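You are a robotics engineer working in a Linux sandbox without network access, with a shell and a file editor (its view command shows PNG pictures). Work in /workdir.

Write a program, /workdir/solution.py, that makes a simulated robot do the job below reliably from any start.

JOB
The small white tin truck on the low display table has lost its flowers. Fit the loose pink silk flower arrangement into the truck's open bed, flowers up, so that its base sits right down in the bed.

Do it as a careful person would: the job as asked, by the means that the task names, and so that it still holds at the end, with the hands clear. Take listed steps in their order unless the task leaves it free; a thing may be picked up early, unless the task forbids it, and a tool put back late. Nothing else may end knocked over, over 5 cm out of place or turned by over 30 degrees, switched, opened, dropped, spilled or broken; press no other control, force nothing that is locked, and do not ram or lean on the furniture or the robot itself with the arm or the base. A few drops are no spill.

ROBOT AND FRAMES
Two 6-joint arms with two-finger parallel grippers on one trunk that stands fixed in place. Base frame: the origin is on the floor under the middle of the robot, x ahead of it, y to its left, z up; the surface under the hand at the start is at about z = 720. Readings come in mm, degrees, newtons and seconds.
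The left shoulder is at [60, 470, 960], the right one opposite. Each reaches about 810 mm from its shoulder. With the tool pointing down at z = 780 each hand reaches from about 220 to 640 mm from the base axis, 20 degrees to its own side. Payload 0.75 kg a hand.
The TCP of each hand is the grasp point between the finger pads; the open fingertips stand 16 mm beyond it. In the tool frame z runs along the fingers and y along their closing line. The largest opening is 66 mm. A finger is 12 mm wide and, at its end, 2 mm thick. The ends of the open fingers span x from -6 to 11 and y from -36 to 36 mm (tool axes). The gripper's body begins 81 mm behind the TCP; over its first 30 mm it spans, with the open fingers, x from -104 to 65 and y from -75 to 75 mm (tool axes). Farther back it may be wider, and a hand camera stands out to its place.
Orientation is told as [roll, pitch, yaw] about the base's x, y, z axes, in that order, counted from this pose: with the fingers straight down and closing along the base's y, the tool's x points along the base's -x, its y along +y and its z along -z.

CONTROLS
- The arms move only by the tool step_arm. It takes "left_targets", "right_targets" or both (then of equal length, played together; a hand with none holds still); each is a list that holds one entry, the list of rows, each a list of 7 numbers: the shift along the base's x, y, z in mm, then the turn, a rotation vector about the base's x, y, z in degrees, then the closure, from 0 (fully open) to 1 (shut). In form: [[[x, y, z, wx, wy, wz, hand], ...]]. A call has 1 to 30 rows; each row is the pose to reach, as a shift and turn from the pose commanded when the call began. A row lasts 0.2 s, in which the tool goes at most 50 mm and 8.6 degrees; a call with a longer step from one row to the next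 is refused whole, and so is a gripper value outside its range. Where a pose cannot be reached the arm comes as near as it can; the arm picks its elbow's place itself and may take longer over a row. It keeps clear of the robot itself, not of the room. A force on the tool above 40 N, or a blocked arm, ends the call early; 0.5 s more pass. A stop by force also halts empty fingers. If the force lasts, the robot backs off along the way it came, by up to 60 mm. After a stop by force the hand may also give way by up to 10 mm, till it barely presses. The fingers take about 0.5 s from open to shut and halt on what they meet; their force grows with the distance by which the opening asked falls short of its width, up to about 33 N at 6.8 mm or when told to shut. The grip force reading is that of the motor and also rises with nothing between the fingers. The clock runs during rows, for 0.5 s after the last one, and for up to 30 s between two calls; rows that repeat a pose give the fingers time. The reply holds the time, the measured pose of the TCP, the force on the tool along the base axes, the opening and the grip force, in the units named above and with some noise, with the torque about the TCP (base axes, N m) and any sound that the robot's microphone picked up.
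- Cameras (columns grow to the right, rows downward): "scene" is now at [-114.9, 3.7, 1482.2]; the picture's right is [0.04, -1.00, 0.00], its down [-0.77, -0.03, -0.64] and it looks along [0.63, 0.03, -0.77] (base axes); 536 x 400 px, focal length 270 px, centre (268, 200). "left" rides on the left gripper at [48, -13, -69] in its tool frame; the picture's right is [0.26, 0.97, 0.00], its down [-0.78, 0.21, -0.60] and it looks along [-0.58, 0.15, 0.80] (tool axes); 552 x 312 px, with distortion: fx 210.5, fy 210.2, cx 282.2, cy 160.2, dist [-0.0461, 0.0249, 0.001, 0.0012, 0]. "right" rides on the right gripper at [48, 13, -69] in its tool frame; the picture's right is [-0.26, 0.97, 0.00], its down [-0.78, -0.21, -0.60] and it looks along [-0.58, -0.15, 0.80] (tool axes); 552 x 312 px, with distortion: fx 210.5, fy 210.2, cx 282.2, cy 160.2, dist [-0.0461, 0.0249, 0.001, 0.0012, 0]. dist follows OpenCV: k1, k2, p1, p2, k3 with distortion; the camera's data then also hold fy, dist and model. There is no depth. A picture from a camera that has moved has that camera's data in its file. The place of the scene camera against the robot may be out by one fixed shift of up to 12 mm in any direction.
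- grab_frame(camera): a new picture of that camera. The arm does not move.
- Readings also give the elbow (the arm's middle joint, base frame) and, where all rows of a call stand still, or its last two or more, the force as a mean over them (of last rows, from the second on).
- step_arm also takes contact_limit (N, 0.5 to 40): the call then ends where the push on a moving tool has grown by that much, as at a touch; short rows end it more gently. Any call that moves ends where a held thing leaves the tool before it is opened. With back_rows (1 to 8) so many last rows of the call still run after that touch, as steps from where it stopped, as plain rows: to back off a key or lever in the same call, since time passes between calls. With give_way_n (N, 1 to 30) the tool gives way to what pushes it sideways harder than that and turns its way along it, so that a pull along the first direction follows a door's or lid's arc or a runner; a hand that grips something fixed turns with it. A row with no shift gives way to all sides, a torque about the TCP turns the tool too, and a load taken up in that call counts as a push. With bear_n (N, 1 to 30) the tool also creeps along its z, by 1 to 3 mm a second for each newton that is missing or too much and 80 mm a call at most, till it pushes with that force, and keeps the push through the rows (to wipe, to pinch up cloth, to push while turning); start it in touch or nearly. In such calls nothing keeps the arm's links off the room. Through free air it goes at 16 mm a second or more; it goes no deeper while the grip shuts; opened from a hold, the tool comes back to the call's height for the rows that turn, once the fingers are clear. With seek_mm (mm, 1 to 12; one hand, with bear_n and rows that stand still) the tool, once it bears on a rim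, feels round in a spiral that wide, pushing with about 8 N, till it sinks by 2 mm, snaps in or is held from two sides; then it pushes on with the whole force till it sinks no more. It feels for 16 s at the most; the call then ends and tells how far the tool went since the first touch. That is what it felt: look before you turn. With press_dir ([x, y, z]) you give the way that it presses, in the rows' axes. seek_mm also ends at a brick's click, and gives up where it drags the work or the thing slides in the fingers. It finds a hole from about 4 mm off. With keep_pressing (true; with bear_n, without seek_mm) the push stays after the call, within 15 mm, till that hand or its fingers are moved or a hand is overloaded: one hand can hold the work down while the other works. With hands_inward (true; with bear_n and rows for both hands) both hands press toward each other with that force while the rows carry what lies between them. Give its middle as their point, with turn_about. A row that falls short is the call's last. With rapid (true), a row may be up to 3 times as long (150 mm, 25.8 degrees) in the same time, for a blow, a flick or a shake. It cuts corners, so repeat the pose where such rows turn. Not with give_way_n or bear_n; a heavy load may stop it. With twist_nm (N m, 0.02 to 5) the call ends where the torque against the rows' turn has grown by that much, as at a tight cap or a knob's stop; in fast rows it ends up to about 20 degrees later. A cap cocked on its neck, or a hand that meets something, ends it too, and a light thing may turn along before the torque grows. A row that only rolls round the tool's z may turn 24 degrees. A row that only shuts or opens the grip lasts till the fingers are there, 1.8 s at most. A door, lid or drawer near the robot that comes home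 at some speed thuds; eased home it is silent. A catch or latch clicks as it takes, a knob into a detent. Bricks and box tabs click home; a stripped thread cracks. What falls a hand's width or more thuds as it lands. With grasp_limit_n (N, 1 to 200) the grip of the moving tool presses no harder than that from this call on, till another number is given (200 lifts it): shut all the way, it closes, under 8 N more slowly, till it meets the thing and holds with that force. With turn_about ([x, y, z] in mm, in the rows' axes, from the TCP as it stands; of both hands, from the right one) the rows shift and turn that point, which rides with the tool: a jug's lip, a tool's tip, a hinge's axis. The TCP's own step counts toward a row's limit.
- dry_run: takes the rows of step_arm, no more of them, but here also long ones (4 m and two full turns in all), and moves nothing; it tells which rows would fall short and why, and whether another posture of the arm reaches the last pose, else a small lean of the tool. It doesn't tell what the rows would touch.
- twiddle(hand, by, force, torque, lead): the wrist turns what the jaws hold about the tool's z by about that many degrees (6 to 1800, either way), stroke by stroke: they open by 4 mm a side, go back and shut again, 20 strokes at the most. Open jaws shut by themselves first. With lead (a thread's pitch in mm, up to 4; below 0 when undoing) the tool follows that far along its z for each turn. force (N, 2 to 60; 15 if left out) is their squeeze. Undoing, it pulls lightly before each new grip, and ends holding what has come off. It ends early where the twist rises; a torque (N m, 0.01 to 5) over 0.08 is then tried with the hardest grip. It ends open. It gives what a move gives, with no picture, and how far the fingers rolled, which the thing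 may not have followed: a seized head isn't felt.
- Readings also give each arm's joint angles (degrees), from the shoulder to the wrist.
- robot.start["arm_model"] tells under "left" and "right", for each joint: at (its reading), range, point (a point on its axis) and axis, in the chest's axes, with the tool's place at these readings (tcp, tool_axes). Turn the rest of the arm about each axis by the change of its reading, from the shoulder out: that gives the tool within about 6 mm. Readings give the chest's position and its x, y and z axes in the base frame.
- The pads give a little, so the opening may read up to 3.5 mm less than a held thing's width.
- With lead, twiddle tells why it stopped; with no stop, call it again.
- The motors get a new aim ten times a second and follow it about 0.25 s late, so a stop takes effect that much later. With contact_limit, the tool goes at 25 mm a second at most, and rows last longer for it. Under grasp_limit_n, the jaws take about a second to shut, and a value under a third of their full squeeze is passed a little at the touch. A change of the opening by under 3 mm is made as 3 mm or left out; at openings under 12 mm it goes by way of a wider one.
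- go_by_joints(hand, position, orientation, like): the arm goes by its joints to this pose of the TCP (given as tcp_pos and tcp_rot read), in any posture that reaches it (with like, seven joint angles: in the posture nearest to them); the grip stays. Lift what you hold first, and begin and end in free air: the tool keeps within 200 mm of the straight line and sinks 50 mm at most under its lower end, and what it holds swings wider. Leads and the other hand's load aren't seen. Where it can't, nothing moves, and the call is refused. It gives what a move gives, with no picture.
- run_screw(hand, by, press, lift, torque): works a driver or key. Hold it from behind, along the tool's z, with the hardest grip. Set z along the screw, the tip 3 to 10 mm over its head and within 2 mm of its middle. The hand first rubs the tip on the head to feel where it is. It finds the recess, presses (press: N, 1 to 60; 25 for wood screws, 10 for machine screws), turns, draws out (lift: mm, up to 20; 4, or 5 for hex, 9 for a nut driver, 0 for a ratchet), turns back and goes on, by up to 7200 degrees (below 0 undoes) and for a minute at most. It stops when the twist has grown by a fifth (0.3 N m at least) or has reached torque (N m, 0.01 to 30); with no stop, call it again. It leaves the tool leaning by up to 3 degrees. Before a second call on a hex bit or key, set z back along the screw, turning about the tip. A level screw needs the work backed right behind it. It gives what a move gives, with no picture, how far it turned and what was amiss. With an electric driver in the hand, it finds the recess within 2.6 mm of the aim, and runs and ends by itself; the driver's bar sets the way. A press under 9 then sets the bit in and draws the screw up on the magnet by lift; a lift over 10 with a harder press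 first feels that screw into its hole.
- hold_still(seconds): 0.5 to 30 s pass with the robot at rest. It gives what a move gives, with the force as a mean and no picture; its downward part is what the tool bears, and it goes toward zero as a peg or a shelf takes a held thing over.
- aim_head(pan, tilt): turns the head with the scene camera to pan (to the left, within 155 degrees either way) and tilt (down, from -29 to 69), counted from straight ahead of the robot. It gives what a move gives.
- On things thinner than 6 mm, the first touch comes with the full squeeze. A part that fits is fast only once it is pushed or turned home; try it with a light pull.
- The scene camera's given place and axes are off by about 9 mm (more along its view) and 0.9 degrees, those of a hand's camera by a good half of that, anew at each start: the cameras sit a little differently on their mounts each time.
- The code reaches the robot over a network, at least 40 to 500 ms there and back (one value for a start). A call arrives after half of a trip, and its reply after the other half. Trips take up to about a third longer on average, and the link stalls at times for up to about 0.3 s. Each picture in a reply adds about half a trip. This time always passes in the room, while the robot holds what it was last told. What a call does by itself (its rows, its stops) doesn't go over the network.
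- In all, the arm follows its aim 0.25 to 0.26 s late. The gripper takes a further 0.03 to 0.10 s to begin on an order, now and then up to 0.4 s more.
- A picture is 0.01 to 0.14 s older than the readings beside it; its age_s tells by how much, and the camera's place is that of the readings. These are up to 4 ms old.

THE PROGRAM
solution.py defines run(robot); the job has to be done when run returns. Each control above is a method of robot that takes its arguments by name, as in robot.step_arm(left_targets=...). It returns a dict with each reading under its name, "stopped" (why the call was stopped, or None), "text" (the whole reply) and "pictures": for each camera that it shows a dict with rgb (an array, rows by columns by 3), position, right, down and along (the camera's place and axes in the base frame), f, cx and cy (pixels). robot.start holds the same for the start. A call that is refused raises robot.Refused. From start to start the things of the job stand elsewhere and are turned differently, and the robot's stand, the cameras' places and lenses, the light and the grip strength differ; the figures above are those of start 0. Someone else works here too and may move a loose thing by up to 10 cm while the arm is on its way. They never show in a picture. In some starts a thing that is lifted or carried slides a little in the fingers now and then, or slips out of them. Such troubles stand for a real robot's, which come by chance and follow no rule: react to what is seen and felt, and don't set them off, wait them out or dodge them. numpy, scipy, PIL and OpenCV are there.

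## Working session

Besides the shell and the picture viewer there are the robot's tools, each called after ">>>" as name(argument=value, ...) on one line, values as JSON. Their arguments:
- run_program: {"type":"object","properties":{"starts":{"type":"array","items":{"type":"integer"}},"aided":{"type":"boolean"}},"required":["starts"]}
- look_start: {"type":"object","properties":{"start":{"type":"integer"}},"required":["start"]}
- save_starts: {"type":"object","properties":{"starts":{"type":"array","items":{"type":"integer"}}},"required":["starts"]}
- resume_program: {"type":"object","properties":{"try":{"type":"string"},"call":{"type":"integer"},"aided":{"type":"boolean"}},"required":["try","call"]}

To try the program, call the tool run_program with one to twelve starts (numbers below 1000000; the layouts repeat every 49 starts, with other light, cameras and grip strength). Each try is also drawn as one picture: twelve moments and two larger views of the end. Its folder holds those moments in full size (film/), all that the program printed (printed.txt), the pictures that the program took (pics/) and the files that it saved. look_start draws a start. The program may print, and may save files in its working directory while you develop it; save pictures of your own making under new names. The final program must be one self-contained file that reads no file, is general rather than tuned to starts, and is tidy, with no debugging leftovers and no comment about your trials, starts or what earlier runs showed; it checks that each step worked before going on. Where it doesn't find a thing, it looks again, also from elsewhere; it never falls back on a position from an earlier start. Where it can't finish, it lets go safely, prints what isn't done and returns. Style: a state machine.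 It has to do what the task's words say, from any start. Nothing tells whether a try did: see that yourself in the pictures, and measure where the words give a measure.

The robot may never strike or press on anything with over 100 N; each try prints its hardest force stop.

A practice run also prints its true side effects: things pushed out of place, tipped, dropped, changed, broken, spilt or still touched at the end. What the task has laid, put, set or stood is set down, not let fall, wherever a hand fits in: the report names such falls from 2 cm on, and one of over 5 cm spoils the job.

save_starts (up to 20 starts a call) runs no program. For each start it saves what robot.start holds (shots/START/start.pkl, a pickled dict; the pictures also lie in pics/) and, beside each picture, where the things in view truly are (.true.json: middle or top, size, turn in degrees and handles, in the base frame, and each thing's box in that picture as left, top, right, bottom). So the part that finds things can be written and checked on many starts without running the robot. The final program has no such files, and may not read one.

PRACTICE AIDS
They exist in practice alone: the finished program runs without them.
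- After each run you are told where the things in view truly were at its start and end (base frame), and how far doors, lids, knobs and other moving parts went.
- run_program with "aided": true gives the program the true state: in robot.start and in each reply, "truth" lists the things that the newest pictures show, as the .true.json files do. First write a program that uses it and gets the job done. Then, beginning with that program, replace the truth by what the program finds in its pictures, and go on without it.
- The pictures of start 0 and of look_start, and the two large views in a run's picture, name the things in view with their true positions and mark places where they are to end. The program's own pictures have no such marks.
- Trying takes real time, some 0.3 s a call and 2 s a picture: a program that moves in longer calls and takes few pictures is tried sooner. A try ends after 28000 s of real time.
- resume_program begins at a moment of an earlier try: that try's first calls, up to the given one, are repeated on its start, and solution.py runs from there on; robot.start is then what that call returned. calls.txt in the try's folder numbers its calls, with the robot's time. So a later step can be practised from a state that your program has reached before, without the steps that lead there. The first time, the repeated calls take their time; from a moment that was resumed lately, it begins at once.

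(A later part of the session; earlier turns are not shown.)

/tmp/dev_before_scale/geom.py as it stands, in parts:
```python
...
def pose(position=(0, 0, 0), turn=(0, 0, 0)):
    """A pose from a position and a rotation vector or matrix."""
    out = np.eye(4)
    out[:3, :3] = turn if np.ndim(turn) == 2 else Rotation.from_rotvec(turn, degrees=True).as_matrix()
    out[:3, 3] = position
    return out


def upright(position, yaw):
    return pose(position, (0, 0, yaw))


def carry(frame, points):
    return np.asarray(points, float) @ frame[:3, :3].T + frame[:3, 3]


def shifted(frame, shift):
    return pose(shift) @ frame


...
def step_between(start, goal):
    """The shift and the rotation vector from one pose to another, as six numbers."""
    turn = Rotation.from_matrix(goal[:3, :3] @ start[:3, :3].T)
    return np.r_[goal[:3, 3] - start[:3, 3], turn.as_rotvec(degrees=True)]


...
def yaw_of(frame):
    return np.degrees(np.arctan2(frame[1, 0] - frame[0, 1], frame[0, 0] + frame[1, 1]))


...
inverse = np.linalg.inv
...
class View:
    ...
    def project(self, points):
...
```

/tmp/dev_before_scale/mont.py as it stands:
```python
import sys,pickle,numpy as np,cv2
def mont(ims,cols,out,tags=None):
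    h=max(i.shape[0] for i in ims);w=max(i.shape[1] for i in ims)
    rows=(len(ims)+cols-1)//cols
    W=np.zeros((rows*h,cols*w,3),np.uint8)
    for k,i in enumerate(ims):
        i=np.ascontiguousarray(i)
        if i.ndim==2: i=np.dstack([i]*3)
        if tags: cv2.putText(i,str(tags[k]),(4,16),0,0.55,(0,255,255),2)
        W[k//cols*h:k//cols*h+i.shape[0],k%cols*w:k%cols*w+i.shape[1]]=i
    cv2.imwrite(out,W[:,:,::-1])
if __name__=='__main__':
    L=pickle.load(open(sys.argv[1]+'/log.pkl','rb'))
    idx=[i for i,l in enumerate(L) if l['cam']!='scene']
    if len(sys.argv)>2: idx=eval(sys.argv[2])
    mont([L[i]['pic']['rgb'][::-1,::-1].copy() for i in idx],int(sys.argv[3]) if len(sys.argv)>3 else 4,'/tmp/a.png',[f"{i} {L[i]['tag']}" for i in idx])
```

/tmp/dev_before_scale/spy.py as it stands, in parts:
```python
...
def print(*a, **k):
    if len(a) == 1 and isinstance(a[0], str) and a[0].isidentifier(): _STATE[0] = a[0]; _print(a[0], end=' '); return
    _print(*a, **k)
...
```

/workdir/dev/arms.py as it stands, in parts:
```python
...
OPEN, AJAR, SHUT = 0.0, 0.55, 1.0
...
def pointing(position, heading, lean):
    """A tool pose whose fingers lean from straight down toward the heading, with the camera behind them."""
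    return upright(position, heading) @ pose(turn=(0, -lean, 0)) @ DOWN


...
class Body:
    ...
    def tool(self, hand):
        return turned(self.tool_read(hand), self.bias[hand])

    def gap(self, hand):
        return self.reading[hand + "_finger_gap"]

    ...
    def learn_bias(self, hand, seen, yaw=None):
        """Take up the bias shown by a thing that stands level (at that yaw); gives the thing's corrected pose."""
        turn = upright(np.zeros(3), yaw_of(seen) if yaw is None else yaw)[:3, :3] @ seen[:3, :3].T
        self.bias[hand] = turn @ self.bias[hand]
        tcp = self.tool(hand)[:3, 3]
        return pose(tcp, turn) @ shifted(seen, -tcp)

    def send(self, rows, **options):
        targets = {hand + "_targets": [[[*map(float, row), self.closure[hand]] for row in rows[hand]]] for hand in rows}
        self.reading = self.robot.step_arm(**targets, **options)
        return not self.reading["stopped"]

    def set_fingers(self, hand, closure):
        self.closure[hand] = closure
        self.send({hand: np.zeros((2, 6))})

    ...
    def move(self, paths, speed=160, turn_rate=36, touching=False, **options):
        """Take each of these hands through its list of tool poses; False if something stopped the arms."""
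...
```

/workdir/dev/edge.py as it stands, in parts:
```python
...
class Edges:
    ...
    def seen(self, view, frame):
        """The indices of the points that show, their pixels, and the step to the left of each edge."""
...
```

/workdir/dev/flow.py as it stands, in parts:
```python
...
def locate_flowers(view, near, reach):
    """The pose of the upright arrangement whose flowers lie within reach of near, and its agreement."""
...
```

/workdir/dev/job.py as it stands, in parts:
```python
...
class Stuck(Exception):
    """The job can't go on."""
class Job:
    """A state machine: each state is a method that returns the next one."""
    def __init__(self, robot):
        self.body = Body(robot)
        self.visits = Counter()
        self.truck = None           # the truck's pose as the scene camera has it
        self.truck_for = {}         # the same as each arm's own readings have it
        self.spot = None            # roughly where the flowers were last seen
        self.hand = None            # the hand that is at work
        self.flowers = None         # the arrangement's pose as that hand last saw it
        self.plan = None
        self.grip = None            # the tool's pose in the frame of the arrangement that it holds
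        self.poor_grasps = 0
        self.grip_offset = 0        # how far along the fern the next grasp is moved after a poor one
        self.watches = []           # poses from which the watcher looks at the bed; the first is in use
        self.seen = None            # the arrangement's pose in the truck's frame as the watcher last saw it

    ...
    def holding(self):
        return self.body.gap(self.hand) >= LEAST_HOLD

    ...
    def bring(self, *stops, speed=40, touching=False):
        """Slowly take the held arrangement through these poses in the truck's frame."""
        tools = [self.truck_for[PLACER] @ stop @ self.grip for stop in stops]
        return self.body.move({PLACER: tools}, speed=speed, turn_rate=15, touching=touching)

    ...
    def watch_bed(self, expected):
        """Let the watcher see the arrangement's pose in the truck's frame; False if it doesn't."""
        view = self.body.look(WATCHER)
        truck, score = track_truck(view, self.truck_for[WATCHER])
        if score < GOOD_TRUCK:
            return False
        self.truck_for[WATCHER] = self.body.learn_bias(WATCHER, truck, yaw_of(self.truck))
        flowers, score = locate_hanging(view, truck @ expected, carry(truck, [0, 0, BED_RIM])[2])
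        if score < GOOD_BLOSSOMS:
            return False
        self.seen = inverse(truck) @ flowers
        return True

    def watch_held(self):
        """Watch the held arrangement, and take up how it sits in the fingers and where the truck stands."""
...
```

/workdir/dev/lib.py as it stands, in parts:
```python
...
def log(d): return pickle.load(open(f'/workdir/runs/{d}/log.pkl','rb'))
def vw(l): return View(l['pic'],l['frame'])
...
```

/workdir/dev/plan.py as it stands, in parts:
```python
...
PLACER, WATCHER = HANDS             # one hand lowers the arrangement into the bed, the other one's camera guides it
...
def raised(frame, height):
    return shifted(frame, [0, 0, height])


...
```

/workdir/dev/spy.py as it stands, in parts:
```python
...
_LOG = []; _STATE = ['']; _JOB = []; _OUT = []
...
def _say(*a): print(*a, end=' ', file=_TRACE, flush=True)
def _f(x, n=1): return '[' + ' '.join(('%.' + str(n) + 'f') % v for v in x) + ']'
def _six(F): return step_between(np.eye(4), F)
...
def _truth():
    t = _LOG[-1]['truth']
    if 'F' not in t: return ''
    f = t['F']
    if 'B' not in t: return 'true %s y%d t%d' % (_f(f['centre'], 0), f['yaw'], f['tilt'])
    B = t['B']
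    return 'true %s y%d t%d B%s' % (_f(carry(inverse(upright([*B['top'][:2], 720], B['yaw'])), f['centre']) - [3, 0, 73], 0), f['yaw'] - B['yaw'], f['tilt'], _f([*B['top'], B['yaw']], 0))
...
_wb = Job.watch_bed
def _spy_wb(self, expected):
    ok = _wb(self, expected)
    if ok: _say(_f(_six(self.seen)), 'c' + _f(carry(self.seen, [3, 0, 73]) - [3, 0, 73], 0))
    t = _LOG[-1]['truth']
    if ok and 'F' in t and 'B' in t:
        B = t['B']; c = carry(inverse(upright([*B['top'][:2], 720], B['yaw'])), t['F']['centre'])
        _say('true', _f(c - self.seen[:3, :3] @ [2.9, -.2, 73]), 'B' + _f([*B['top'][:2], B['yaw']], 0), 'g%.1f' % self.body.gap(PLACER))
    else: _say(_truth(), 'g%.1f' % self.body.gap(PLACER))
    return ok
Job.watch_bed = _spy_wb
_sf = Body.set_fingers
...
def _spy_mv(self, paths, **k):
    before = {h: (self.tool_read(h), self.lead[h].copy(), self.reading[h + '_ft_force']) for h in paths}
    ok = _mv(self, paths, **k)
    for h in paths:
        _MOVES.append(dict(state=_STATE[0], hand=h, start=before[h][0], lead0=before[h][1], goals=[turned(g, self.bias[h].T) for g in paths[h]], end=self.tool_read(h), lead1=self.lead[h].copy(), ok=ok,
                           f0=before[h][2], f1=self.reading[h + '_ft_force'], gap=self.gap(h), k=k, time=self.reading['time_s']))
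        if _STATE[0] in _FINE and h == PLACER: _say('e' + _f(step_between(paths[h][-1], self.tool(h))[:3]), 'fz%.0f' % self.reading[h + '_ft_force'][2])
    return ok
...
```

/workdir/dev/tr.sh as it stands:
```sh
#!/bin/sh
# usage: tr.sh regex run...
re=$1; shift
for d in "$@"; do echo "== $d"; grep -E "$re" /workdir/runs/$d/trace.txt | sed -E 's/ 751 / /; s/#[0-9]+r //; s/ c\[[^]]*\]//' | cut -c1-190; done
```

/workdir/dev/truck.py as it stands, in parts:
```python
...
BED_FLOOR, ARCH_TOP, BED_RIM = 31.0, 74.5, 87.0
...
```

```bash
cd /workdir/runs; ../dev/tr.sh "^(enter|pass|lower|rel|  )" 029_* | sed -E 's/T[0-9]+ H[0-9.]+ //'
```

```text
== 029_start16
enter@78 
    0 82 0 0 e[0.2 1.5 -2.4] fz4 [-3.1 1.0 78.6 -0.4 0.8 0.4] true [-2.0 1.6 78.1] B[468 100 0] g8.3 
    -4 82 -4 0 e[0.3 2.2 -1.4] fz-3 [0.8 -1.1 80.1 -3.7 -0.1 0.2] true [1.2 -0.5 79.1] B[468 100 0] g8.3 
    -4 75 -4 0 e[-1.1 2.2 -1.6] fz3 [-1.3 -2.1 75.6 -3.7 -0.6 0.2] true [0.8 -0.5 72.1] B[468 100 0] g8.3 
    3 75 -4 0 e[-1.3 1.3 -0.2] fz-1 [-1.3 -2.1 73.0 -5.5 -1.2 0.6] true [-0.5 -1.8 72.3] B[472 104 -1] g8.3 
    6 67 -3.2 0 e[-0.4 -0.0 2.8] fz-1 [-0.6 -0.9 70.5 -4.6 -0.6 -0.0] true [-0.3 -0.5 70.2] B[474 108 -2] g8.3 
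    4 82 4 0 e[-1.0 0.3 -1.1] fz-3 [0.5 1.5 82.5 4.1 0.1 0.2] true [1.1 2.7 82.2] B[473 110 -3] g8.3 
    4 75 4 0 e[-1.2 1.4 -2.9] fz-2 [-1.8 0.2 74.6 5.0 0.2 0.9] true [0.1 2.7 71.3] B[472 114 -4] g8.3 
    -3 75 4 0 e[-0.0 3.1 0.3] fz0 [-2.1 0.2 75.1 4.1 -0.1 -0.3] true [-0.5 2.6 72.2] B[474 114 -4] g8.3 
    -6 67 3.2 0 e[3.1 1.7 6.5] fz5 [-0.6 -1.7 74.9 4.3 -2.0 0.4] true [1.8 1.8 72.2] B[481 113 -4] g8.3 
    -4 82 -3 0 e[-2.4 2.8 -1.2] fz-2 [-1.2 -0.2 77.5 -4.0 -0.6 0.1] true [-0.5 0.3 77.1] B[481 113 -4] g8.3 
    -4 75 -3 0 e[-1.0 3.8 0.8] fz-1 [-1.6 -0.8 76.9 -3.2 -0.5 -0.0] true [-0.5 0.3 76.1] B[483 113 -4] g8.3 
    -4 73.5 -3 0 e[-1.5 2.4 2.7] fz1 [-1.4 -0.4 75.7 -2.9 -0.4 -0.4] true [-0.6 -0.3 75.1] B[484 113 -4] g8.3 
    3 75 -3 0 e[-0.3 -0.5 -0.5] fz2 [-1.5 -0.1 74.3 -3.5 0.4 0.0] true [-0.7 -0.1 73.1] B[484 114 -4] g8.3 
    6 67 -2.4000000000000004 0 e[-1.4 2.4 -3.6] fz6 [-0.4 -1.9 68.3 -6.4 -5.3 -0.4] true [0.3 -1.3 68.5] B[494 114 -5] g8.3 
    0 58 0 0 e[2.0 2.9 8.2] fz4 [-0.8 -1.6 70.2 -3.2 -5.2 0.3] true [-0.6 -1.2 70.1] B[509 113 -5] g8.3 
release@126 g8.3> true [-7 7 67] y0 t9 B[509 113 -5] g66.1 
== 029_start27
enter@110 
    0 82 0 0 e[-0.1 1.7 -4.4] fz5 [-0.9 1.6 76.6 -0.7 0.3 0.3] true [-0.3 2.3 75.0] B[467 100 0] g8.3 
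    -4 82 -4 0 e[0.3 2.8 -3.3] fz-1 [-0.5 -2.1 78.9 -3.9 -0.0 -0.2] true [1.1 -0.8 77.2] B[467 100 0] g8.3 
    -4 75 -4 0 e[3.7 0.6 2.6] fz5 [0.7 -2.7 77.1 -4.8 -0.6 -0.3] true [1.9 -2.9 77.2] B[472 99 0] g8.3 
    -4 73.5 -4 0 e[-0.2 2.6 -2.2] fz-2 [0.1 -2.4 72.4 -4.1 -0.3 -0.1] true [1.4 -2.1 71.2] B[472 99 0] g8.3 
    3 75 -4 0 e[-2.6 3.1 -2.3] fz-2 [-0.7 -3.2 73.0 -4.3 -0.1 1.2] true [0.1 -1.2 71.2] B[470 106 -2] g8.3 
    6 67 -3.2 0 e[-0.7 0.7 3.2] fz-1 [1.8 -0.1 69.9 -4.9 -1.2 -0.4] true [2.4 -0.8 69.2] B[471 110 -3] g8.3 
    4 82 4 0 e[-0.7 1.5 -1.7] fz-2 [1.3 2.5 80.9 4.0 -0.3 0.3] true [2.7 2.6 80.2] B[470 113 -4] g8.3 
    4 75 4 0 e[-1.4 -0.0 -4.8] fz5 [-1.9 2.4 71.7 4.1 -2.0 0.3] true [-1.1 2.3 71.1] B[475 114 -4] g8.3 
    -3 75 4 0 e[0.1 2.8 -2.0] fz-4 [1.3 0.4 73.5 3.9 -0.7 0.3] true [1.3 0.4 73.2] B[476 114 -4] g8.3 
    -6 67 3.2 0 e[4.4 2.9 4.2] fz4 [1.3 0.5 72.8 3.9 -1.3 -0.4] true [2.1 0.4 72.1] B[481 111 -4] g8.3 
    -4 82 -3 0 e[-0.4 4.3 -3.7] fz-1 [-1.0 1.0 77.7 -2.8 -0.4 0.2] true [0.3 1.8 77.1] B[481 111 -4] g8.3 
    -4 75 -3 0 e[-2.5 2.8 -2.3] fz-2 [-2.1 -1.7 73.8 -2.6 -0.1 -0.2] true [-0.9 -1.0 72.1] B[481 111 -4] g8.3 
    3 75 -3 0 e[-2.8 2.4 -2.4] fz-2 [-1.8 -2.8 74.0 -5.4 -1.9 0.3] true [0.2 -0.7 73.3] B[483 113 -4] g8.3 
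    6 67 -2.4000000000000004 0 e[-1.7 1.9 2.2] fz-0 [-1.8 -1.2 69.5 -5.2 -1.5 -0.4] true [-0.6 -1.3 69.2] B[487 117 -6] g8.3 
    4 82 3 0 e[-1.3 1.4 -1.9] fz-4 [1.3 1.4 80.4 2.3 -0.0 0.3] true [2.2 2.6 80.1] B[486 119 -6] g8.3 
    4 75 3 0 e[-2.6 -0.3 -6.1] fz7 [-1.4 1.9 73.1 3.3 -4.9 0.4] true [-0.5 2.9 72.1] B[495 120 -7] g8.3 
    -3 75 3 0 e[0.3 3.0 -2.4] fz-3 [-1.5 0.4 73.2 2.7 -0.6 0.3] true [-0.7 0.8 72.1] B[498 120 -7] g8.3 
    -6 67 2.4000000000000004 0 e[1.1 4.3 4.4] fz1 [-2.2 -0.2 73.8 3.4 -2.1 -0.2] true [-0.8 1.4 72.1] B[505 119 -7] g8.5 
release@187 g8.5> [-2.0 1.3 69.0 9.0 -1.8 0.7] true [-0.5 1.5 67.9] B[506 119 -7] g66.1 
```

```bash
cd /workdir; python3 - <<'E'
import sys; sys.path.insert(0,'dev')
from lib import *
from mont import mont
ims=[]
for d in ('029_start16','029_start27','028_start9'):
  L=log(d)
  for l in L:
    if l['tag'] not in('look','approach') or len(ims)>=4: continue
    v=vw(l); F,s=locate_flowers(v,l['job']['spot'],120)
    if s<12: continue
    print(d,l['tag'],round(s),carry(inverse(F),v.eye).round())
    X,Y=np.meshgrid(np.arange(-100,100,.33),np.arange(80,-80,-.33))
    px=v.project(carry(F,np.dstack([X,Y,X*0+120]))).astype(np.float32)
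    im=cv2.remap(v.rgb,px[...,0],px[...,1],cv2.INTER_CUBIC).clip(0,255).astype(np.uint8)
    for y in range(-60,61,20):
      for x in range(-80,81,20): cv2.circle(im,(int((x+100)/.33),int((80-y)/.33)),3 if x==y==0 else 1,(0,255,255),-1)
    ims.append(im)
mont(ims,2,'/tmp/a.png')
E
head -c 1200 dev/e10.py; echo; head -c 900 dev/e9.py
```

```text
029_start16 look 14 [-83.  -3. 279.]
029_start16 approach 13 [-86.  39. 253.]
029_start16 look 14 [-56. -34. 299.]
029_start27 approach 13 [-87.  44. 257.]

def run(robot):
    j = Job(robot); b = j.body; j.park(*HANDS); h = j.hand = 'right'
    j.spot = search_flowers(b.look('scene'), TABLE); j.look()
    def tr():
        f = [t for t in robot.last['truth'] if 'flower arr' in t['name']]
        return (f[0]['centre'], f[0]['yaw'], f[0]['tilt']) if f else None
    for lean, dx, dz in [(10, 0, 0), (27, 0, 0), (27, 6, 0), (27, 12, 0), (20, 4, 0), (34, 8, 0), (27, 6, -3), (0, 0, 0), (20, 10, 0), (20,-3,0)]:
        G = pointing(FERN + [0.93 * dx, -0.36 * dx, dz], -21, lean) @ pose([-5, 0, -12])
        for k in range(2):
            v = j.go_and_look(h, facing(b, h, j.flowers @ G, j.spot, 175))
            if j.see_flowers(v, j.spot, j.flowers): break
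        goal = j.flowers @ G; b.closure[h] = AJAR; t0 = tr()
        b.move({h: [raised(goal, 35)]}); b.settle(h, goal); off = step_between(goal, b.tool(h))[:3].round(1); t1 = tr()
        b.set_fingers(h, SHUT); j.grip = inverse(j.flowers) @ b.tool(h); g = b.gap(h); b.send({h: np.zeros((1, 6))}); t2 = tr(); T = b.tool(h)
        b.move({h: [raised(T, 25)]}); b.send({h: np.zeros((2, 6))}); t3 = tr(); g3 = b.gap(h)
        b.look(h)
        print('RES', lean, dx, dz, 'off', off, 'yaw0', t0[
import pickle
def run(robot):
    b=Body(robot); h='left'; rng=np.random.default_rng(0)
    G=pointing([400,100,975],-23,15); b.move(h,G); rows=[]
    for k in range(25):
        for kind in ('far','fix','fix2','down'):
            T=b.tool(h); t=b.reading['time_s']
            if kind=='far':
                H=pose(rng.normal(size=3)*[20,20,5])@G; b.move(h,shifted(H,[-80,-40,-60]),shifted(H,[-80,-40,10]),H)
            if kind=='fix': H=pose(T[:3,3]+rng.normal(size=3)*[6,6,4],pose(turn=rng.normal(size=3)*1.5)[:3,:3]@T[:3,:3]); b.move(h,H,speed=30,turn_rate=10)
            if kind=='fix2': H=pose(T[:3,3]+rng.normal(size=3)*[2,2,1],pose(turn=rng.normal(size=3)*.3)[:3,:3]@T[:3,:3]); b.move(h,H,speed=30,turn_rate=10)
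            if kind=='down': H=shifted(T,[0,0,-14]); b.move(h,H,speed=30)
            p=carry(inverse(H),H[:3,3]+[36,0,-128]); rows.append((kind,carry(b.tool(h),p)-carry(H,p),t
```

View /tmp/a.png

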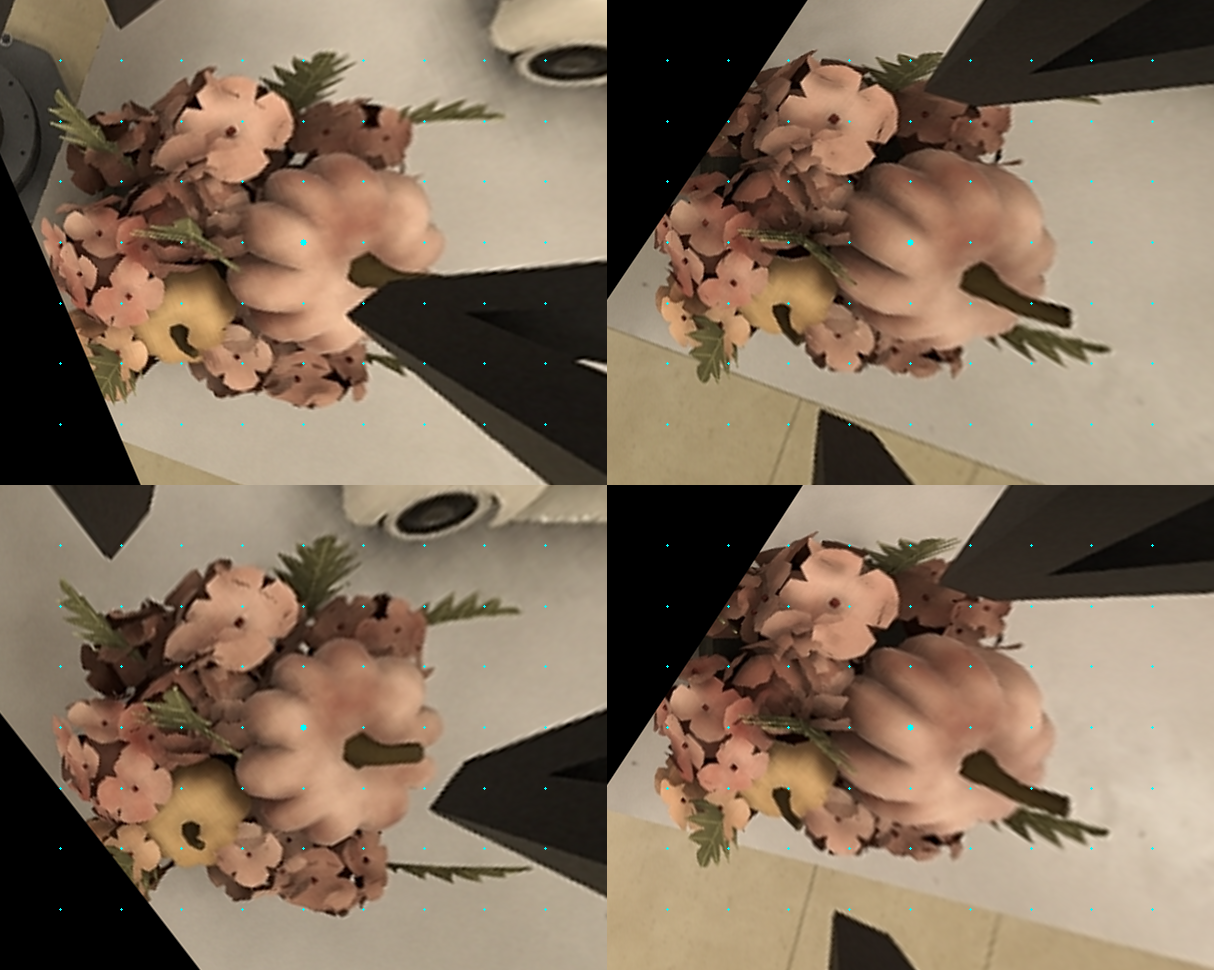

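```bash
cd /workdir/dev; cat > e17.py <<'E'

HOVER = pose([1.0, -0.5, BED_RIM + 8])
def enter(self):
    b = self.body
    def go(y, z, r, yaw=0, x=0, sp=10):
        _say('\n   ', y, z, r, yaw)
        self.bring(pose([x, y, z], (r, 0, yaw)), speed=sp, touching=True)
        if not self.holding() or not self.watch_held(): raise Stuck('lost')
        return self.seen[2, 3]
    for k in range(5):
        go(-0.8, 78, 0)
        if abs(self.seen[1, 3] + 0.8) < 0.6 and abs(step_between(np.eye(4), self.seen)[3]) < 0.6: break
    go(-0.8, 72, 0)
    _say('\n    open'); b.set_fingers(PLACER, AJAR); self.watch_bed(self.seen)
    b.move({PLACER: [raised(b.tool(PLACER), 45)]}, speed=60); b.set_fingers(PLACER, SHUT)
    if not self.watch_bed(self.seen): self.watch_bed(pose([0, 3, 69], (9, 0, 0))) or self.watch_bed(pose([0, -3, 69], (-9, 0, 0)))
    F = self.truck_for[PLACER] @ self.seen
    top = pointing(carry(F, [-2, -2, 128]), yaw_of(F) - 19, 12) @ pose([-3, 0, -16])
    b.move({PLACER: [raised(top, 25), raised(top, 5)]}, speed=60)
    for n in (8, 16, 30):
        _say('\n    bear', n)
        b.send({PLACER: np.zeros((12, 6))}, bear_n=n, press_dir=[0, 0, -1], keep_pressing=True)
        _say(_f(step_between(top, b.tool(PLACER))[:3]), _f(b.reading['left_ft_force'], 0)); self.watch_bed(self.seen)
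    b.move({PLACER: [raised(b.tool(PLACER), 60)]}, speed=60); _say('\n    off'); self.watch_bed(self.seen)
Job.enter = enter
E
cat geom.py flow.py edge.py block.py truck.py fing.py arms.py plan.py job.py e17.py spy.py > ../solution.py
```

```text
(no output)
```

>>> run_program(starts=[16,27,9], aided=true)

```text
start 16: the program ran to its end; ended at 104 s after 65 calls; force stops 1, the hardest at 40 N; side effects: none; picture: runs/030_start16/film.png
truly, at the start (base frame, mm): small silk flower arrangement middle [315.0, -116.0, 793.0], turned 20.0 degrees; third top-shelf truck bed top [467.0, 100.0, 751.0], turned 0.0 degrees; third top-shelf truck rear wheels middle [458.0, 100.0, 747.0], turned to 0.0 degrees (shut 0.0, open 360.0); small tin truck middle [555.0, 100.0, 804.0], turned 0.0 degrees; third top-shelf truck front wheels middle [645.0, 100.0, 747.0], turned to 0.0 degrees (shut 0.0, open 360.0)
truly, at the end (base frame, mm): small silk flower arrangement middle [498.0, 92.0, 861.0], turned 1.0 degrees; third top-shelf truck rear wheels middle [484.0, 100.0, 747.0], turned to 54.4 degrees (shut 0.0, open 360.0); small tin truck middle [581.0, 100.0, 804.0], turned 0.0 degrees; third top-shelf truck front wheels middle [671.0, 100.0, 747.0], turned to 54.4 degrees (shut 0.0, open 360.0); jar candle middle [784.0, 380.0, 1004.0], turned -92.0 degrees; candle lid middle [784.0, 380.0, 1059.0], turned -92.0 degrees; candle lid middle [774.0, 390.0, 849.0], turned -124.0 degrees
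truly, parts that move: third top-shelf truck rear wheels turns from 0 (shut) to 360 (open) degrees: 0 at the start, 0 to 54.4 on the way, 54.4 at the end; third top-shelf truck front wheels turns from 0 (shut) to 360 (open) degrees: 0 at the start, 0 to 54.4 on the way, 54.4 at the end
{'survey': 1, 'sight_truck': 1, 'look': 3, 'choose': 3, 'approach': 2, 'grasp': 2, 'stage': 1, 'lift_over_bed': 1, 'align': 3, 'enter': 1}

start 27: the program ran to its end; ended at 146 s after 66 calls; force stops 1, the hardest at 40 N; side effects: none; picture: runs/030_start27/film.png
truly, at the start (base frame, mm): small silk flower arrangement middle [329.0, -121.0, 793.0], turned 15.0 degrees; third top-shelf truck bed top [467.0, 100.0, 751.0], turned 0.0 degrees; third top-shelf truck rear wheels middle [458.0, 100.0, 747.0], turned to 0.0 degrees (shut 0.0, open 360.0); small tin truck middle [555.0, 100.0, 804.0], turned 0.0 degrees
truly, at the end (base frame, mm): small silk flower arrangement middle [494.0, 107.0, 860.0], turned -1.0 degrees; third top-shelf truck rear wheels middle [489.0, 100.0, 747.0], turned to 64.2 degrees (shut 0.0, open 360.0); small tin truck middle [586.0, 100.0, 804.0], turned 0.0 degrees; third top-shelf truck front wheels middle [676.0, 100.0, 747.0], turned to 67.0 degrees (shut 0.0, open 360.0); jar candle middle [784.0, 380.0, 1004.0], turned -92.0 degrees; candle lid middle [784.0, 380.0, 1059.0], turned -92.0 degrees; candle lid middle [774.0, 390.0, 849.0], turned -124.0 degrees
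truly, parts that move: third top-shelf truck rear wheels turns from 0 (shut) to 360 (open) degrees: 0 at the start, 0 to 64.2 on the way, 64.2 at the end; third top-shelf truck front wheels turns from 0 (shut) to 360 (open) degrees: 0 at the start, 0 to 67 on the way, 67 at the end
{'survey': 1, 'sight_truck': 1, 'look': 3, 'choose': 3, 'approach': 2, 'grasp': 2, 'stage': 1, 'lift_over_bed': 1, 'align': 3, 'enter': 1}

start 9: the program ran to its end; ended at 92 s after 48 calls; force stops 0; side effects: none; picture: runs/030_start9/film.png
truly, at the start (base frame, mm): small silk flower arrangement middle [459.0, -149.0, 793.0], turned 21.0 degrees; third top-shelf truck bed top [517.0, 50.0, 751.0], turned 0.0 degrees; third top-shelf truck rear wheels middle [508.0, 50.0, 747.0], turned to 0.0 degrees (shut 0.0, open 360.0); small tin truck middle [605.0, 50.0, 804.0], turned 0.0 degrees; third top-shelf truck front wheels middle [695.0, 50.0, 747.0], turned to 0.0 degrees (shut 0.0, open 360.0); navy ceramic pumpkin middle [628.0, 468.0, 814.0], turned -93.0 degrees
truly, at the end (base frame, mm): small silk flower arrangement middle [360.0, -101.0, 793.0], turned -2.0 degrees; third top-shelf truck bed top [517.0, 50.0, 751.0], turned 0.0 degrees
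truly, parts that move: third top-shelf truck rear wheels turns from 0 (shut) to 360 (open) degrees: 0 at the start, 0 to 0 on the way, 0 at the end; third top-shelf truck front wheels turns from 0 (shut) to 360 (open) degrees: 0 at the start, 0 to 0 on the way, 0 at the end
{'survey': 1, 'sight_truck': 1, 'look': 3, 'choose': 3, 'approach': 3, 'grasp': 3, 'stage': 1, 'lift_over_bed': 1, 'recover': 1}
```

```bash
cd /workdir/runs; ../dev/tr.sh "^(enter|pass|lower|rel|  )" 030_* | sed -E 's/T[0-9]+ H[0-9.]+ //'
```

```text
== 030_start16
enter@67 
    -0.8 78 0 0 e[-0.4 1.0 -2.4] fz5 [-2.0 -0.4 74.2 -0.7 0.8 0.1] true [-0.9 0.3 74.0] B[467 100 0] g8.3 
    -0.8 78 0 0 e[1.0 1.3 -1.0] fz-2 [-0.2 -0.0 79.1 0.5 -0.2 0.5] true [2.3 1.9 77.0] B[467 100 0] g8.3 
    -0.8 78 0 0 e[0.4 1.1 -2.3] fz1 [-0.5 0.5 75.0 -0.2 -0.0 0.1] true [1.1 1.9 74.0] B[469 100 0] g8.3 
    -0.8 78 0 0 e[0.5 0.8 0.0] fz-3 [0.6 0.2 79.0 0.2 -0.2 0.1] true [2.3 1.5 77.0] B[469 100 0] g8.3 
    -0.8 78 0 0 e[2.6 -1.1 1.0] fz4 [1.8 -1.3 78.4 -0.3 -0.8 0.2] true [3.1 -1.2 77.0] B[472 100 0] g8.3 
    -0.8 72 0 0 e[1.4 0.7 2.1] fz0 [0.5 -0.2 75.2 0.3 -0.9 -0.1] true [1.2 0.5 74.0] B[475 100 0] g8.3 
    open g8.3> [0.1 1.4 71.0 5.8 -0.3 -0.4] true [1.5 1.5 70.4] B[475 100 0] g29.3 e[0.7 0.2 2.3] fz-7 gap 0.0 #18r T87 H13.2 [-0.8 2.9 69.4 7.2 1.4 0.2] c[1 -6 69] true [0.3 2.4 6
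    bear 8 [1.9 2.4 1.6] [10 -10 14] [0.0 1.8 67.9 7.1 1.5 1.3] true [0.1 1.1 68.7] B[477 100 0] g0.0 
    bear 16 [5.8 2.3 0.8] [10 -8 20] [0.8 2.6 67.0 7.1 1.4 1.4] true [0.2 1.1 67.7] B[481 100 0] g0.0 
    bear 30 [STOP: stopped in row 10 (left hand): the force on the tool passed its limit at 40 N (the reading] [11.6 1.0 0.6] [-11 11 -4] [-0.8 1.1 70.2 7.8 1.1 1.4] true [0.6 2.0 
    off [-0.1 1.5 69.1 7.2 1.1 1.1] true [0.6 1.3 68.7] B[493 100 0] g0.0 
== 030_start27
enter@90 
    -0.8 78 0 0 e[-1.8 -1.0 -2.3] fz4 [-3.1 -2.8 75.6 -0.5 0.5 -0.0] true [-2.5 -1.4 74.0] B[468 100 0] g8.3 
    -0.8 78 0 0 e[1.2 -1.8 -0.4] fz-3 [0.1 -2.9 77.6 -0.4 -0.1 0.1] true [1.2 -2.4 77.0] B[469 100 0] g8.3 
    -0.8 78 0 0 e[0.9 -1.2 0.6] fz-4 [0.7 -2.1 79.2 0.4 -0.3 -0.2] true [2.5 -1.3 78.0] B[469 100 0] g8.3 
    -0.8 78 0 0 e[1.5 -1.3 0.7] fz0 [0.3 -3.0 79.0 -0.2 -0.2 -0.0] true [1.4 -2.1 77.0] B[471 100 0] g8.3 
    -0.8 78 0 0 e[0.3 -0.5 0.7] fz-3 [0.8 -0.5 78.3 -0.2 -0.3 -0.2] true [1.5 -1.0 77.0] B[472 100 0] g8.3 
    -0.8 72 0 0 e[-0.1 -0.0 1.7] fz6 [-0.5 -2.7 73.2 -1.0 -0.3 0.2] true [0.5 -3.1 73.0] B[473 100 0] g8.3 
    open g8.3> true [-7 7 67] y-1 t10 B[474 100 0] g29.3 e[-0.3 -1.6 2.1] fz-10 gap 0.0 #18r T113 H6.3 [-10.9 -4.4 62.0 -9.0 -0.4 1.1] true [-6.3 -4.2 67.9] B[474 100 0] g0.0 e[1.3
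    bear 8 [2.6 3.8 6.6] [10 -9 15] [-1.0 -3.5 68.9 -8.0 -6.0 -0.8] true [1.6 -2.0 67.8] B[477 100 0] g0.0 
    bear 16 [6.4 4.3 6.2] [10 -8 22] [-0.3 -2.9 68.3 -8.0 -5.9 -0.8] true [1.6 -2.0 67.8] B[481 100 0] g0.0 
    bear 30 [STOP: stopped in row 12 (left hand): the force on the tool passed its limit at 40 N (the reading] [16.8 6.2 4.8] [2 -0 2] [0.4 -0.9 68.5 -6.7 -5.7 -0.9] true [1.3 -1.3 
    off [0.1 -1.7 68.3 -7.0 -5.6 -0.9] true [1.1 -1.7 67.6] B[497 100 0] g0.0 
== 030_start9
```

```bash
cd /workdir/dev; cat > e17.py <<'E'

HOVER = pose([1.0, -0.5, BED_RIM + 8])
def enter(self):
    b = self.body
    def go(y, z, r, yaw=0, x=0, sp=10):
        _say('\n   ', y, z, r, yaw)
        self.bring(pose([x, y, z], (r, 0, yaw)), speed=sp, touching=True)
        if not self.holding() or not self.watch_held(): raise Stuck('lost')
        return self.seen[2, 3]
    go(-2.5, 81, -1.5)
    for k in range(4):
        z = go(-4, 75 - k, -3)
        if z < 75.2: break
    go(2, 74, -2); go(3, 71, -1)
    _say('\n    open'); b.set_fingers(PLACER, 0.8); b.set_fingers(PLACER, AJAR); self.watch_bed(self.seen)
    b.move({PLACER: [raised(b.tool(PLACER), 45)]}, speed=60); b.set_fingers(PLACER, SHUT)
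    F = self.truck_for[PLACER] @ self.seen
    top = pointing(carry(F, [-2, -16, 126]), yaw_of(F) - 19, 12) @ pose([-3, 0, -16])
    b.move({PLACER: [raised(top, 25), raised(top, 5)]}, speed=60)
    for n in (12, 24, 32, 40, 48):
        _say('\n    push', n)
        ok = b.move({PLACER: [shifted(top, [-0.3 * n, 0, -n])]}, speed=15, touching=True)
        _say(_f(b.reading['left_ft_force'], 0)); self.watch_bed(self.seen)
        if not ok: break
    b.move({PLACER: [raised(b.tool(PLACER), 60)]}, speed=60); _say('\n    off'); self.watch_bed(self.seen)
Job.enter = enter
E
cat geom.py flow.py edge.py block.py truck.py fing.py arms.py plan.py job.py e17.py spy.py > ../solution.py
```

```text
(no output)
```

>>> run_program(starts=[16,27,65], aided=true)

```text
start 16: the program ran to its end; ended at 107 s after 66 calls; force stops 0; side effects: none; picture: runs/031_start16/film.png
truly, at the start (base frame, mm): small silk flower arrangement middle [315.0, -116.0, 793.0], turned 20.0 degrees; third top-shelf truck bed top [467.0, 100.0, 751.0], turned 0.0 degrees; third top-shelf truck rear wheels middle [458.0, 100.0, 747.0], turned to 0.0 degrees (shut 0.0, open 360.0); small tin truck middle [555.0, 100.0, 804.0], turned 0.0 degrees; third top-shelf truck front wheels middle [645.0, 100.0, 747.0], turned to 0.0 degrees (shut 0.0, open 360.0)
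truly, at the end (base frame, mm): small silk flower arrangement middle [493.0, 75.0, 860.0], turned 6.0 degrees; third top-shelf truck rear wheels middle [489.0, 68.0, 747.0], turned to 37.8 degrees (shut 0.0, open 360.0); small tin truck middle [585.0, 79.0, 804.0], turned 7.0 degrees; third top-shelf truck front wheels middle [674.0, 90.0, 747.0], turned to -2.1 degrees (shut 0.0, open 360.0)
truly, parts that move: third top-shelf truck rear wheels turns from 0 (shut) to 360 (open) degrees: 0 at the start, 0 to 186.1 on the way, 37.8 at the end; third top-shelf truck front wheels turns from 0 (shut) to 360 (open) degrees: 0 at the start, -2.1 to 33.1 on the way, -2.1 at the end
{'survey': 1, 'sight_truck': 1, 'look': 3, 'choose': 3, 'approach': 2, 'grasp': 2, 'stage': 1, 'lift_over_bed': 1, 'align': 3, 'enter': 1}

start 27: the program ran to its end; ended at 154 s after 76 calls; force stops 0; side effects: none; picture: runs/031_start27/film.png
truly, at the start (base frame, mm): small silk flower arrangement middle [329.0, -121.0, 793.0], turned 15.0 degrees; third top-shelf truck bed top [467.0, 100.0, 751.0], turned 0.0 degrees; third top-shelf truck rear wheels middle [458.0, 100.0, 747.0], turned to 0.0 degrees (shut 0.0, open 360.0); small tin truck middle [555.0, 100.0, 804.0], turned 0.0 degrees
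truly, at the end (base frame, mm): small silk flower arrangement middle [470.0, 108.0, 825.0], turned -2.0 degrees; third top-shelf truck rear wheels middle [459.0, 108.0, 747.0], turned to -0.7 degrees (shut 0.0, open 360.0); small tin truck middle [555.0, 104.0, 804.0], turned -2.0 degrees; third top-shelf truck front wheels middle [646.0, 101.0, 747.0], turned to 3.7 degrees (shut 0.0, open 360.0); jar candle middle [784.0, 380.0, 1004.0], turned -92.0 degrees; candle lid middle [774.0, 390.0, 849.0], turned -124.0 degrees; candle lid middle [784.0, 380.0, 1059.0], turned -92.0 degrees
truly, parts that move: third top-shelf truck rear wheels turns from 0 (shut) to 360 (open) degrees: 0 at the start, -2.1 to 9.2 on the way, -0.7 at the end; third top-shelf truck front wheels turns from 0 (shut) to 360 (open) degrees: 0 at the start, 0 to 13.7 on the way, 3.7 at the end
{'survey': 1, 'sight_truck': 1, 'look': 3, 'choose': 3, 'approach': 3, 'grasp': 3, 'stage': 1, 'lift_over_bed': 1, 'align': 4, 'enter': 1}

start 65: the program ran to its end; ended at 127 s after 70 calls; force stops 0; side effects: none; picture: runs/031_start65/film.png
truly, at the start (base frame, mm): small silk flower arrangement middle [315.0, -116.0, 793.0], turned 20.0 degrees; third top-shelf truck bed top [467.0, 100.0, 751.0], turned 0.0 degrees; third top-shelf truck rear wheels middle [458.0, 100.0, 747.0], turned to 0.0 degrees (shut 0.0, open 360.0); small tin truck middle [555.0, 100.0, 804.0], turned 0.0 degrees; boxwood sprig middle [747.0, -177.0, 740.0], turned 0.0 degrees
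truly, at the end (base frame, mm): small silk flower arrangement middle [463.0, 108.0, 825.0], turned -3.0 degrees; third top-shelf truck rear wheels middle [450.0, 109.0, 747.0], turned to -16.6 degrees (shut 0.0, open 360.0); small tin truck middle [546.0, 105.0, 804.0], turned -3.0 degrees; third top-shelf truck front wheels middle [636.0, 101.0, 747.0], turned to -14.2 degrees (shut 0.0, open 360.0); jar candle middle [784.0, 380.0, 1004.0], turned -92.0 degrees
truly, parts that move: third top-shelf truck rear wheels turns from 0 (shut) to 360 (open) degrees: 0 at the start, -16.6 to 23.4 on the way, -16.6 at the end; third top-shelf truck front wheels turns from 0 (shut) to 360 (open) degrees: 0 at the start, -14.2 to 24.6 on the way, -14.2 at the end
{'survey': 1, 'sight_truck': 1, 'look': 3, 'choose': 3, 'approach': 2, 'grasp': 2, 'stage': 1, 'lift_over_bed': 1, 'align': 5, 'enter': 1}
```

```bash
cd /workdir/runs; ../dev/tr.sh "^(enter|pass|lower|rel|  )" 031_* | sed -E 's/T[0-9]+ H[0-9.]+ //'
```

```text
== 031_start16
enter@65 
    -2.5 81 -1.5 0 e[-0.4 2.6 -5.6] fz2 [-3.4 -2.0 76.3 -1.7 0.6 0.4] true [-2.6 -1.0 74.1] B[469 100 0] g8.3 
    -4 75 -3 0 e[-0.0 1.8 -0.9] fz-2 [-1.5 -2.6 73.3 -3.4 0.1 0.3] true [0.0 -2.2 72.1] B[470 100 0] g8.3 
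    2 74 -2 0 e[-0.8 -0.7 0.4] fz-2 [0.2 -1.2 75.3 -2.3 -0.5 -0.0] true [0.7 0.3 74.0] B[470 101 0] g8.3 
    3 71 -1 0 e[-0.6 -0.8 2.1] fz-2 [1.0 0.0 71.9 -2.2 -0.3 -0.1] true [1.5 -0.5 72.0] B[470 102 -1] g8.3 
    open g13.1> [1.3 -2.6 68.9 -7.1 -5.7 -0.5] true [2.2 -2.8 68.6] B[470 102 -1] g30.2 e[-1.4 -2.3 3.2] fz-7 gap 0.0 e[-0.9 4.4 -0.1] fz6 
    push 12 e[6.1 5.0 9.0] fz18 [5 -1 18] [0.6 -2.9 68.8 -7.1 -5.3 -0.1] true [0.8 -2.9 67.6] B[478 102 -1] g0.0 
    push 24 e[10.5 5.2 20.6] fz26 [7 0 26] [1.1 -2.1 69.3 -6.6 -5.9 -0.2] true [1.5 -2.2 67.5] B[480 102 -1] g0.0 
    push 32 e[12.1 5.4 27.8] fz23 [-8 15 23] [-0.5 -3.4 69.5 -7.0 -5.4 0.0] true [-2.1 -2.8 67.6] B[483 102 -1] g0.0 
    push 40 e[14.8 5.2 35.7] fz33 [2 6 33] [-1.5 -3.9 70.1 -7.0 -5.4 -0.1] true [-3.0 -2.7 67.6] B[484 102 0] g0.0 
    push 48 e[0.6 1.4 -3.9] fz2 [-2 2 2] T-3 true [-36 9 70] y1 t28 B[539 93 753 19] g0.0 e[0.7 -0.7 -3.4] fz-9 
    off T26 true [-6 6 67] y-1 t10 B[497 69 7] g0.0 
== 031_start27
enter@104 
    -2.5 81 -1.5 0 e[1.0 0.7 -1.1] fz2 [-1.3 -1.6 79.1 -1.5 0.5 0.3] true [0.4 0.3 77.0] B[467 100 0] g8.3 
    -4 75 -3 0 e[0.9 1.6 -2.6] fz-1 [-2.0 -2.6 73.5 -2.9 0.3 0.2] true [0.7 -0.5 71.1] B[469 100 0] g8.3 
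    2 74 -2 0 e[0.6 0.6 -0.0] fz-6 [-0.1 -1.6 73.7 -2.4 -0.3 1.2] true [1.4 0.1 72.0] B[471 104 -1] g8.3 
    3 71 -1 0 e[0.4 0.4 2.0] fz-2 [1.0 0.1 71.5 -1.5 -0.3 0.7] true [1.5 -0.6 71.0] B[472 108 -2] g8.3 
    open g13.3> [1.3 -0.0 70.6 -2.0 -0.6 0.6] true [1.8 -1.2 71.0] B[472 108 -2] g29.3 e[-1.0 -0.3 1.4] fz-10 gap 0.0 e[0.3 3.3 -0.5] fz5 
    push 12 e[-2.3 1.4 -5.3] fz6 [4 -3 6] true [-1 0 32] y0 t0 B[468 108 -2] g0.0 
    push 24 e[-3.5 0.9 -7.4] fz4 [8 -8 4] true [-1 0 32] y0 t0 B[468 108 -2] g0.0 
    push 32 e[-2.4 3.4 -7.0] fz-0 [16 -17 -0] [-1.4 -0.4 32.1 -0.3 0.3 0.3] true [-1.3 -0.2 32.0] B[468 108 -2] g0.0 
    push 40 e[-0.9 3.3 0.6] fz5 [14 -13 5] [-1.4 -0.5 33.2 0.1 0.1 0.2] true [-0.1 0.4 31.0] B[467 108 -2] g0.0 
    push 48 e[3.9 3.0 8.1] fz19 [12 -7 19] [-2.9 -1.6 34.1 0.1 0.6 0.4] true [-0.7 0.4 31.0] B[469 108 -2] g0.0 e[-4.0 2.5 -4.6] fz-9 
    off [-0.6 0.9 33.3 0.6 -0.1 0.0] true [-0.7 1.1 32.0] B[468 108 -2] g0.0 
== 031_start65
enter@83 
    -2.5 81 -1.5 0 e[-0.1 0.7 -1.1] fz4 [-2.6 -2.6 79.2 -1.8 0.5 0.2] true [-0.6 -1.1 78.1] B[469 100 0] g8.2 
    -4 75 -3 0 e[-0.1 1.3 0.0] fz-2 [-1.3 -3.2 75.8 -2.8 0.2 0.2] true [0.8 -1.3 74.1] B[469 100 0] g8.2 
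    -4 74 -3 0 e[-0.3 1.4 -0.5] fz0 [-0.3 -2.4 72.4 -3.4 0.1 0.0] true [1.0 -1.2 71.1] B[470 100 0] g8.2 
    2 74 -2 0 e[-1.2 -1.3 1.0] fz-2 [-0.1 -1.3 76.3 -1.9 -0.3 0.5] true [1.5 0.8 74.0] B[469 101 0] g8.2 
    3 71 -1 0 e[-1.4 0.4 0.2] fz5 [0.0 -1.0 71.1 -1.5 -0.3 0.7] true [1.5 0.3 70.0] B[468 105 -1] g8.2 
    open g13.1> [-0.0 -2.0 70.4 -2.9 -0.6 0.5] true [1.8 -0.4 69.1] B[472 105 -2] g30.1 e[0.9 -1.0 5.7] fz-7 gap 0.0 e[-1.9 0.9 -2.1] fz6 
    push 12 e[-3.5 -2.2 2.5] fz11 [3 -3 11] [1.0 -0.2 61.9 -0.2 -2.0 0.1] true [1.6 1.0 59.9] B[471 105 -2] g0.0 
    push 24 e[-1.4 -2.7 4.3] fz12 [6 -7 12] [1.8 -0.8 53.7 -0.6 -6.1 -0.1] true [2.8 0.4 52.1] B[478 105 -2] g0.0 
    push 32 e[-0.9 -2.5 3.8] fz13 [7 -10 13] [4.8 1.6 40.6 -1.9 -7.0 -0.3] true [4.0 -2.3 44.2] B[476 106 -2] g0.0 
    push 40 e[-0.6 -0.9 2.0] fz12 [6 -8 12] [2.2 0.5 32.1 0.1 -0.2 -0.1] true [2.4 0.5 31.0] B[461 108 -2] g0.0 
    push 48 e[2.1 -0.9 9.7] fz16 [2 -3 16] [1.4 -0.3 32.1 -0.2 0.1 0.0] true [2.0 0.1 31.0] B[461 108 -2] g0.0 e[-3.5 2.5 -2.2] fz-8 
    off [1.5 -0.4 33.3 0.2 -0.2 -0.0] true [1.4 -0.4 32.0] B[459 109 -3] g0.0 
```

```bash
cd /workdir/dev; python3 - <<'E'
s=open('job.py').read()
s=s.replace("""        self.truck_for[WATCHER] = self.body.learn_bias(WATCHER, truck, yaw_of(self.truck))
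""","""        self.truck_for[WATCHER] = truck
        if self.parked is None:
            self.parked = truck
""")
s=s.replace("""        self.seen = None  ""","""        self.parked = None          # where the watcher saw the truck before anything touched it
        self.seen = None  """)
open('job.py','w').write(s)
s=open('spy.py').read()
a=s.index("def _spy_wb"); b=s.index("Job.watch_bed = _spy_wb")
s=s[:a]+'''def _spy_wb(self, expected):
    ok = _wb(self, expected)
    t = _LOG[-1]['truth']
    if ok: _say(_f(_six(self.seen)))
    if ok and 'F' in t and 'B' in t:
        B = t['B']; c = carry(inverse(upright([*B['top'][:2], 720], B['yaw'])), t['F']['centre'])
        _say('true', _f(c - self.seen[:3, :3] @ [2.9, -.2, 73], 0), 'B' + _f([*B['top'][:2], B['yaw']], 0), 'g%.1f' % self.body.gap(PLACER))
    else: _say(_truth(), 'g%.1f' % self.body.gap(PLACER))
    return ok
'''+s[b:]
s=s.replace("_say('e' + _f(step_between(paths[h][-1], self.tool(h))[:3]), 'fz%.0f' % self.reading[h + '_ft_force'][2])","_say('e' + _f(step_between(paths[h][-1], self.tool(h))[:3], 0))")
open('spy.py','w').write(s)
E
cat > e18.py <<'E'

HOVER = pose([1.0, -0.5, BED_RIM + 8])
def enter(self):
    b = self.body
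    def go(y, z, r, yaw=0, sp=10):
        _say('\n   ', y, z, r)
        drift = (inverse(self.parked) @ self.truck_for[WATCHER])[0, 3]
        self.bring(pose([-np.clip(drift, -3, 5), y, z], (r, 0, yaw)), speed=sp, touching=True)
        if not self.holding() or not self.watch_held(): raise Stuck('lost')
        return self.seen[2, 3]
    go(-2, 81, -1.5); res = []
    for s in (1, -1, 1, -1):
        for k in range(3):
            z = go(-4 * s, 74.5 - k, -3 * s)
            if z < 74.8: break
        go(2 * s, 73.5, -2 * s); go(3.5 * s, 70, -1 * s); z = go(1 * s, 64, -0.3 * s)
        res.append(z < 68)
        if z < 68: go(0, 52, 0)
        _say('\n  RES', s, z < 68)
        self.bring(pose([0, 0, 78]), speed=20, touching=True); go(3 * s, 80, 1.5 * s)
    print(res)
Job.enter = enter
E
cat geom.py flow.py edge.py block.py truck.py fing.py arms.py plan.py job.py e18.py spy.py > ../solution.py
```

```text
(no output)
```

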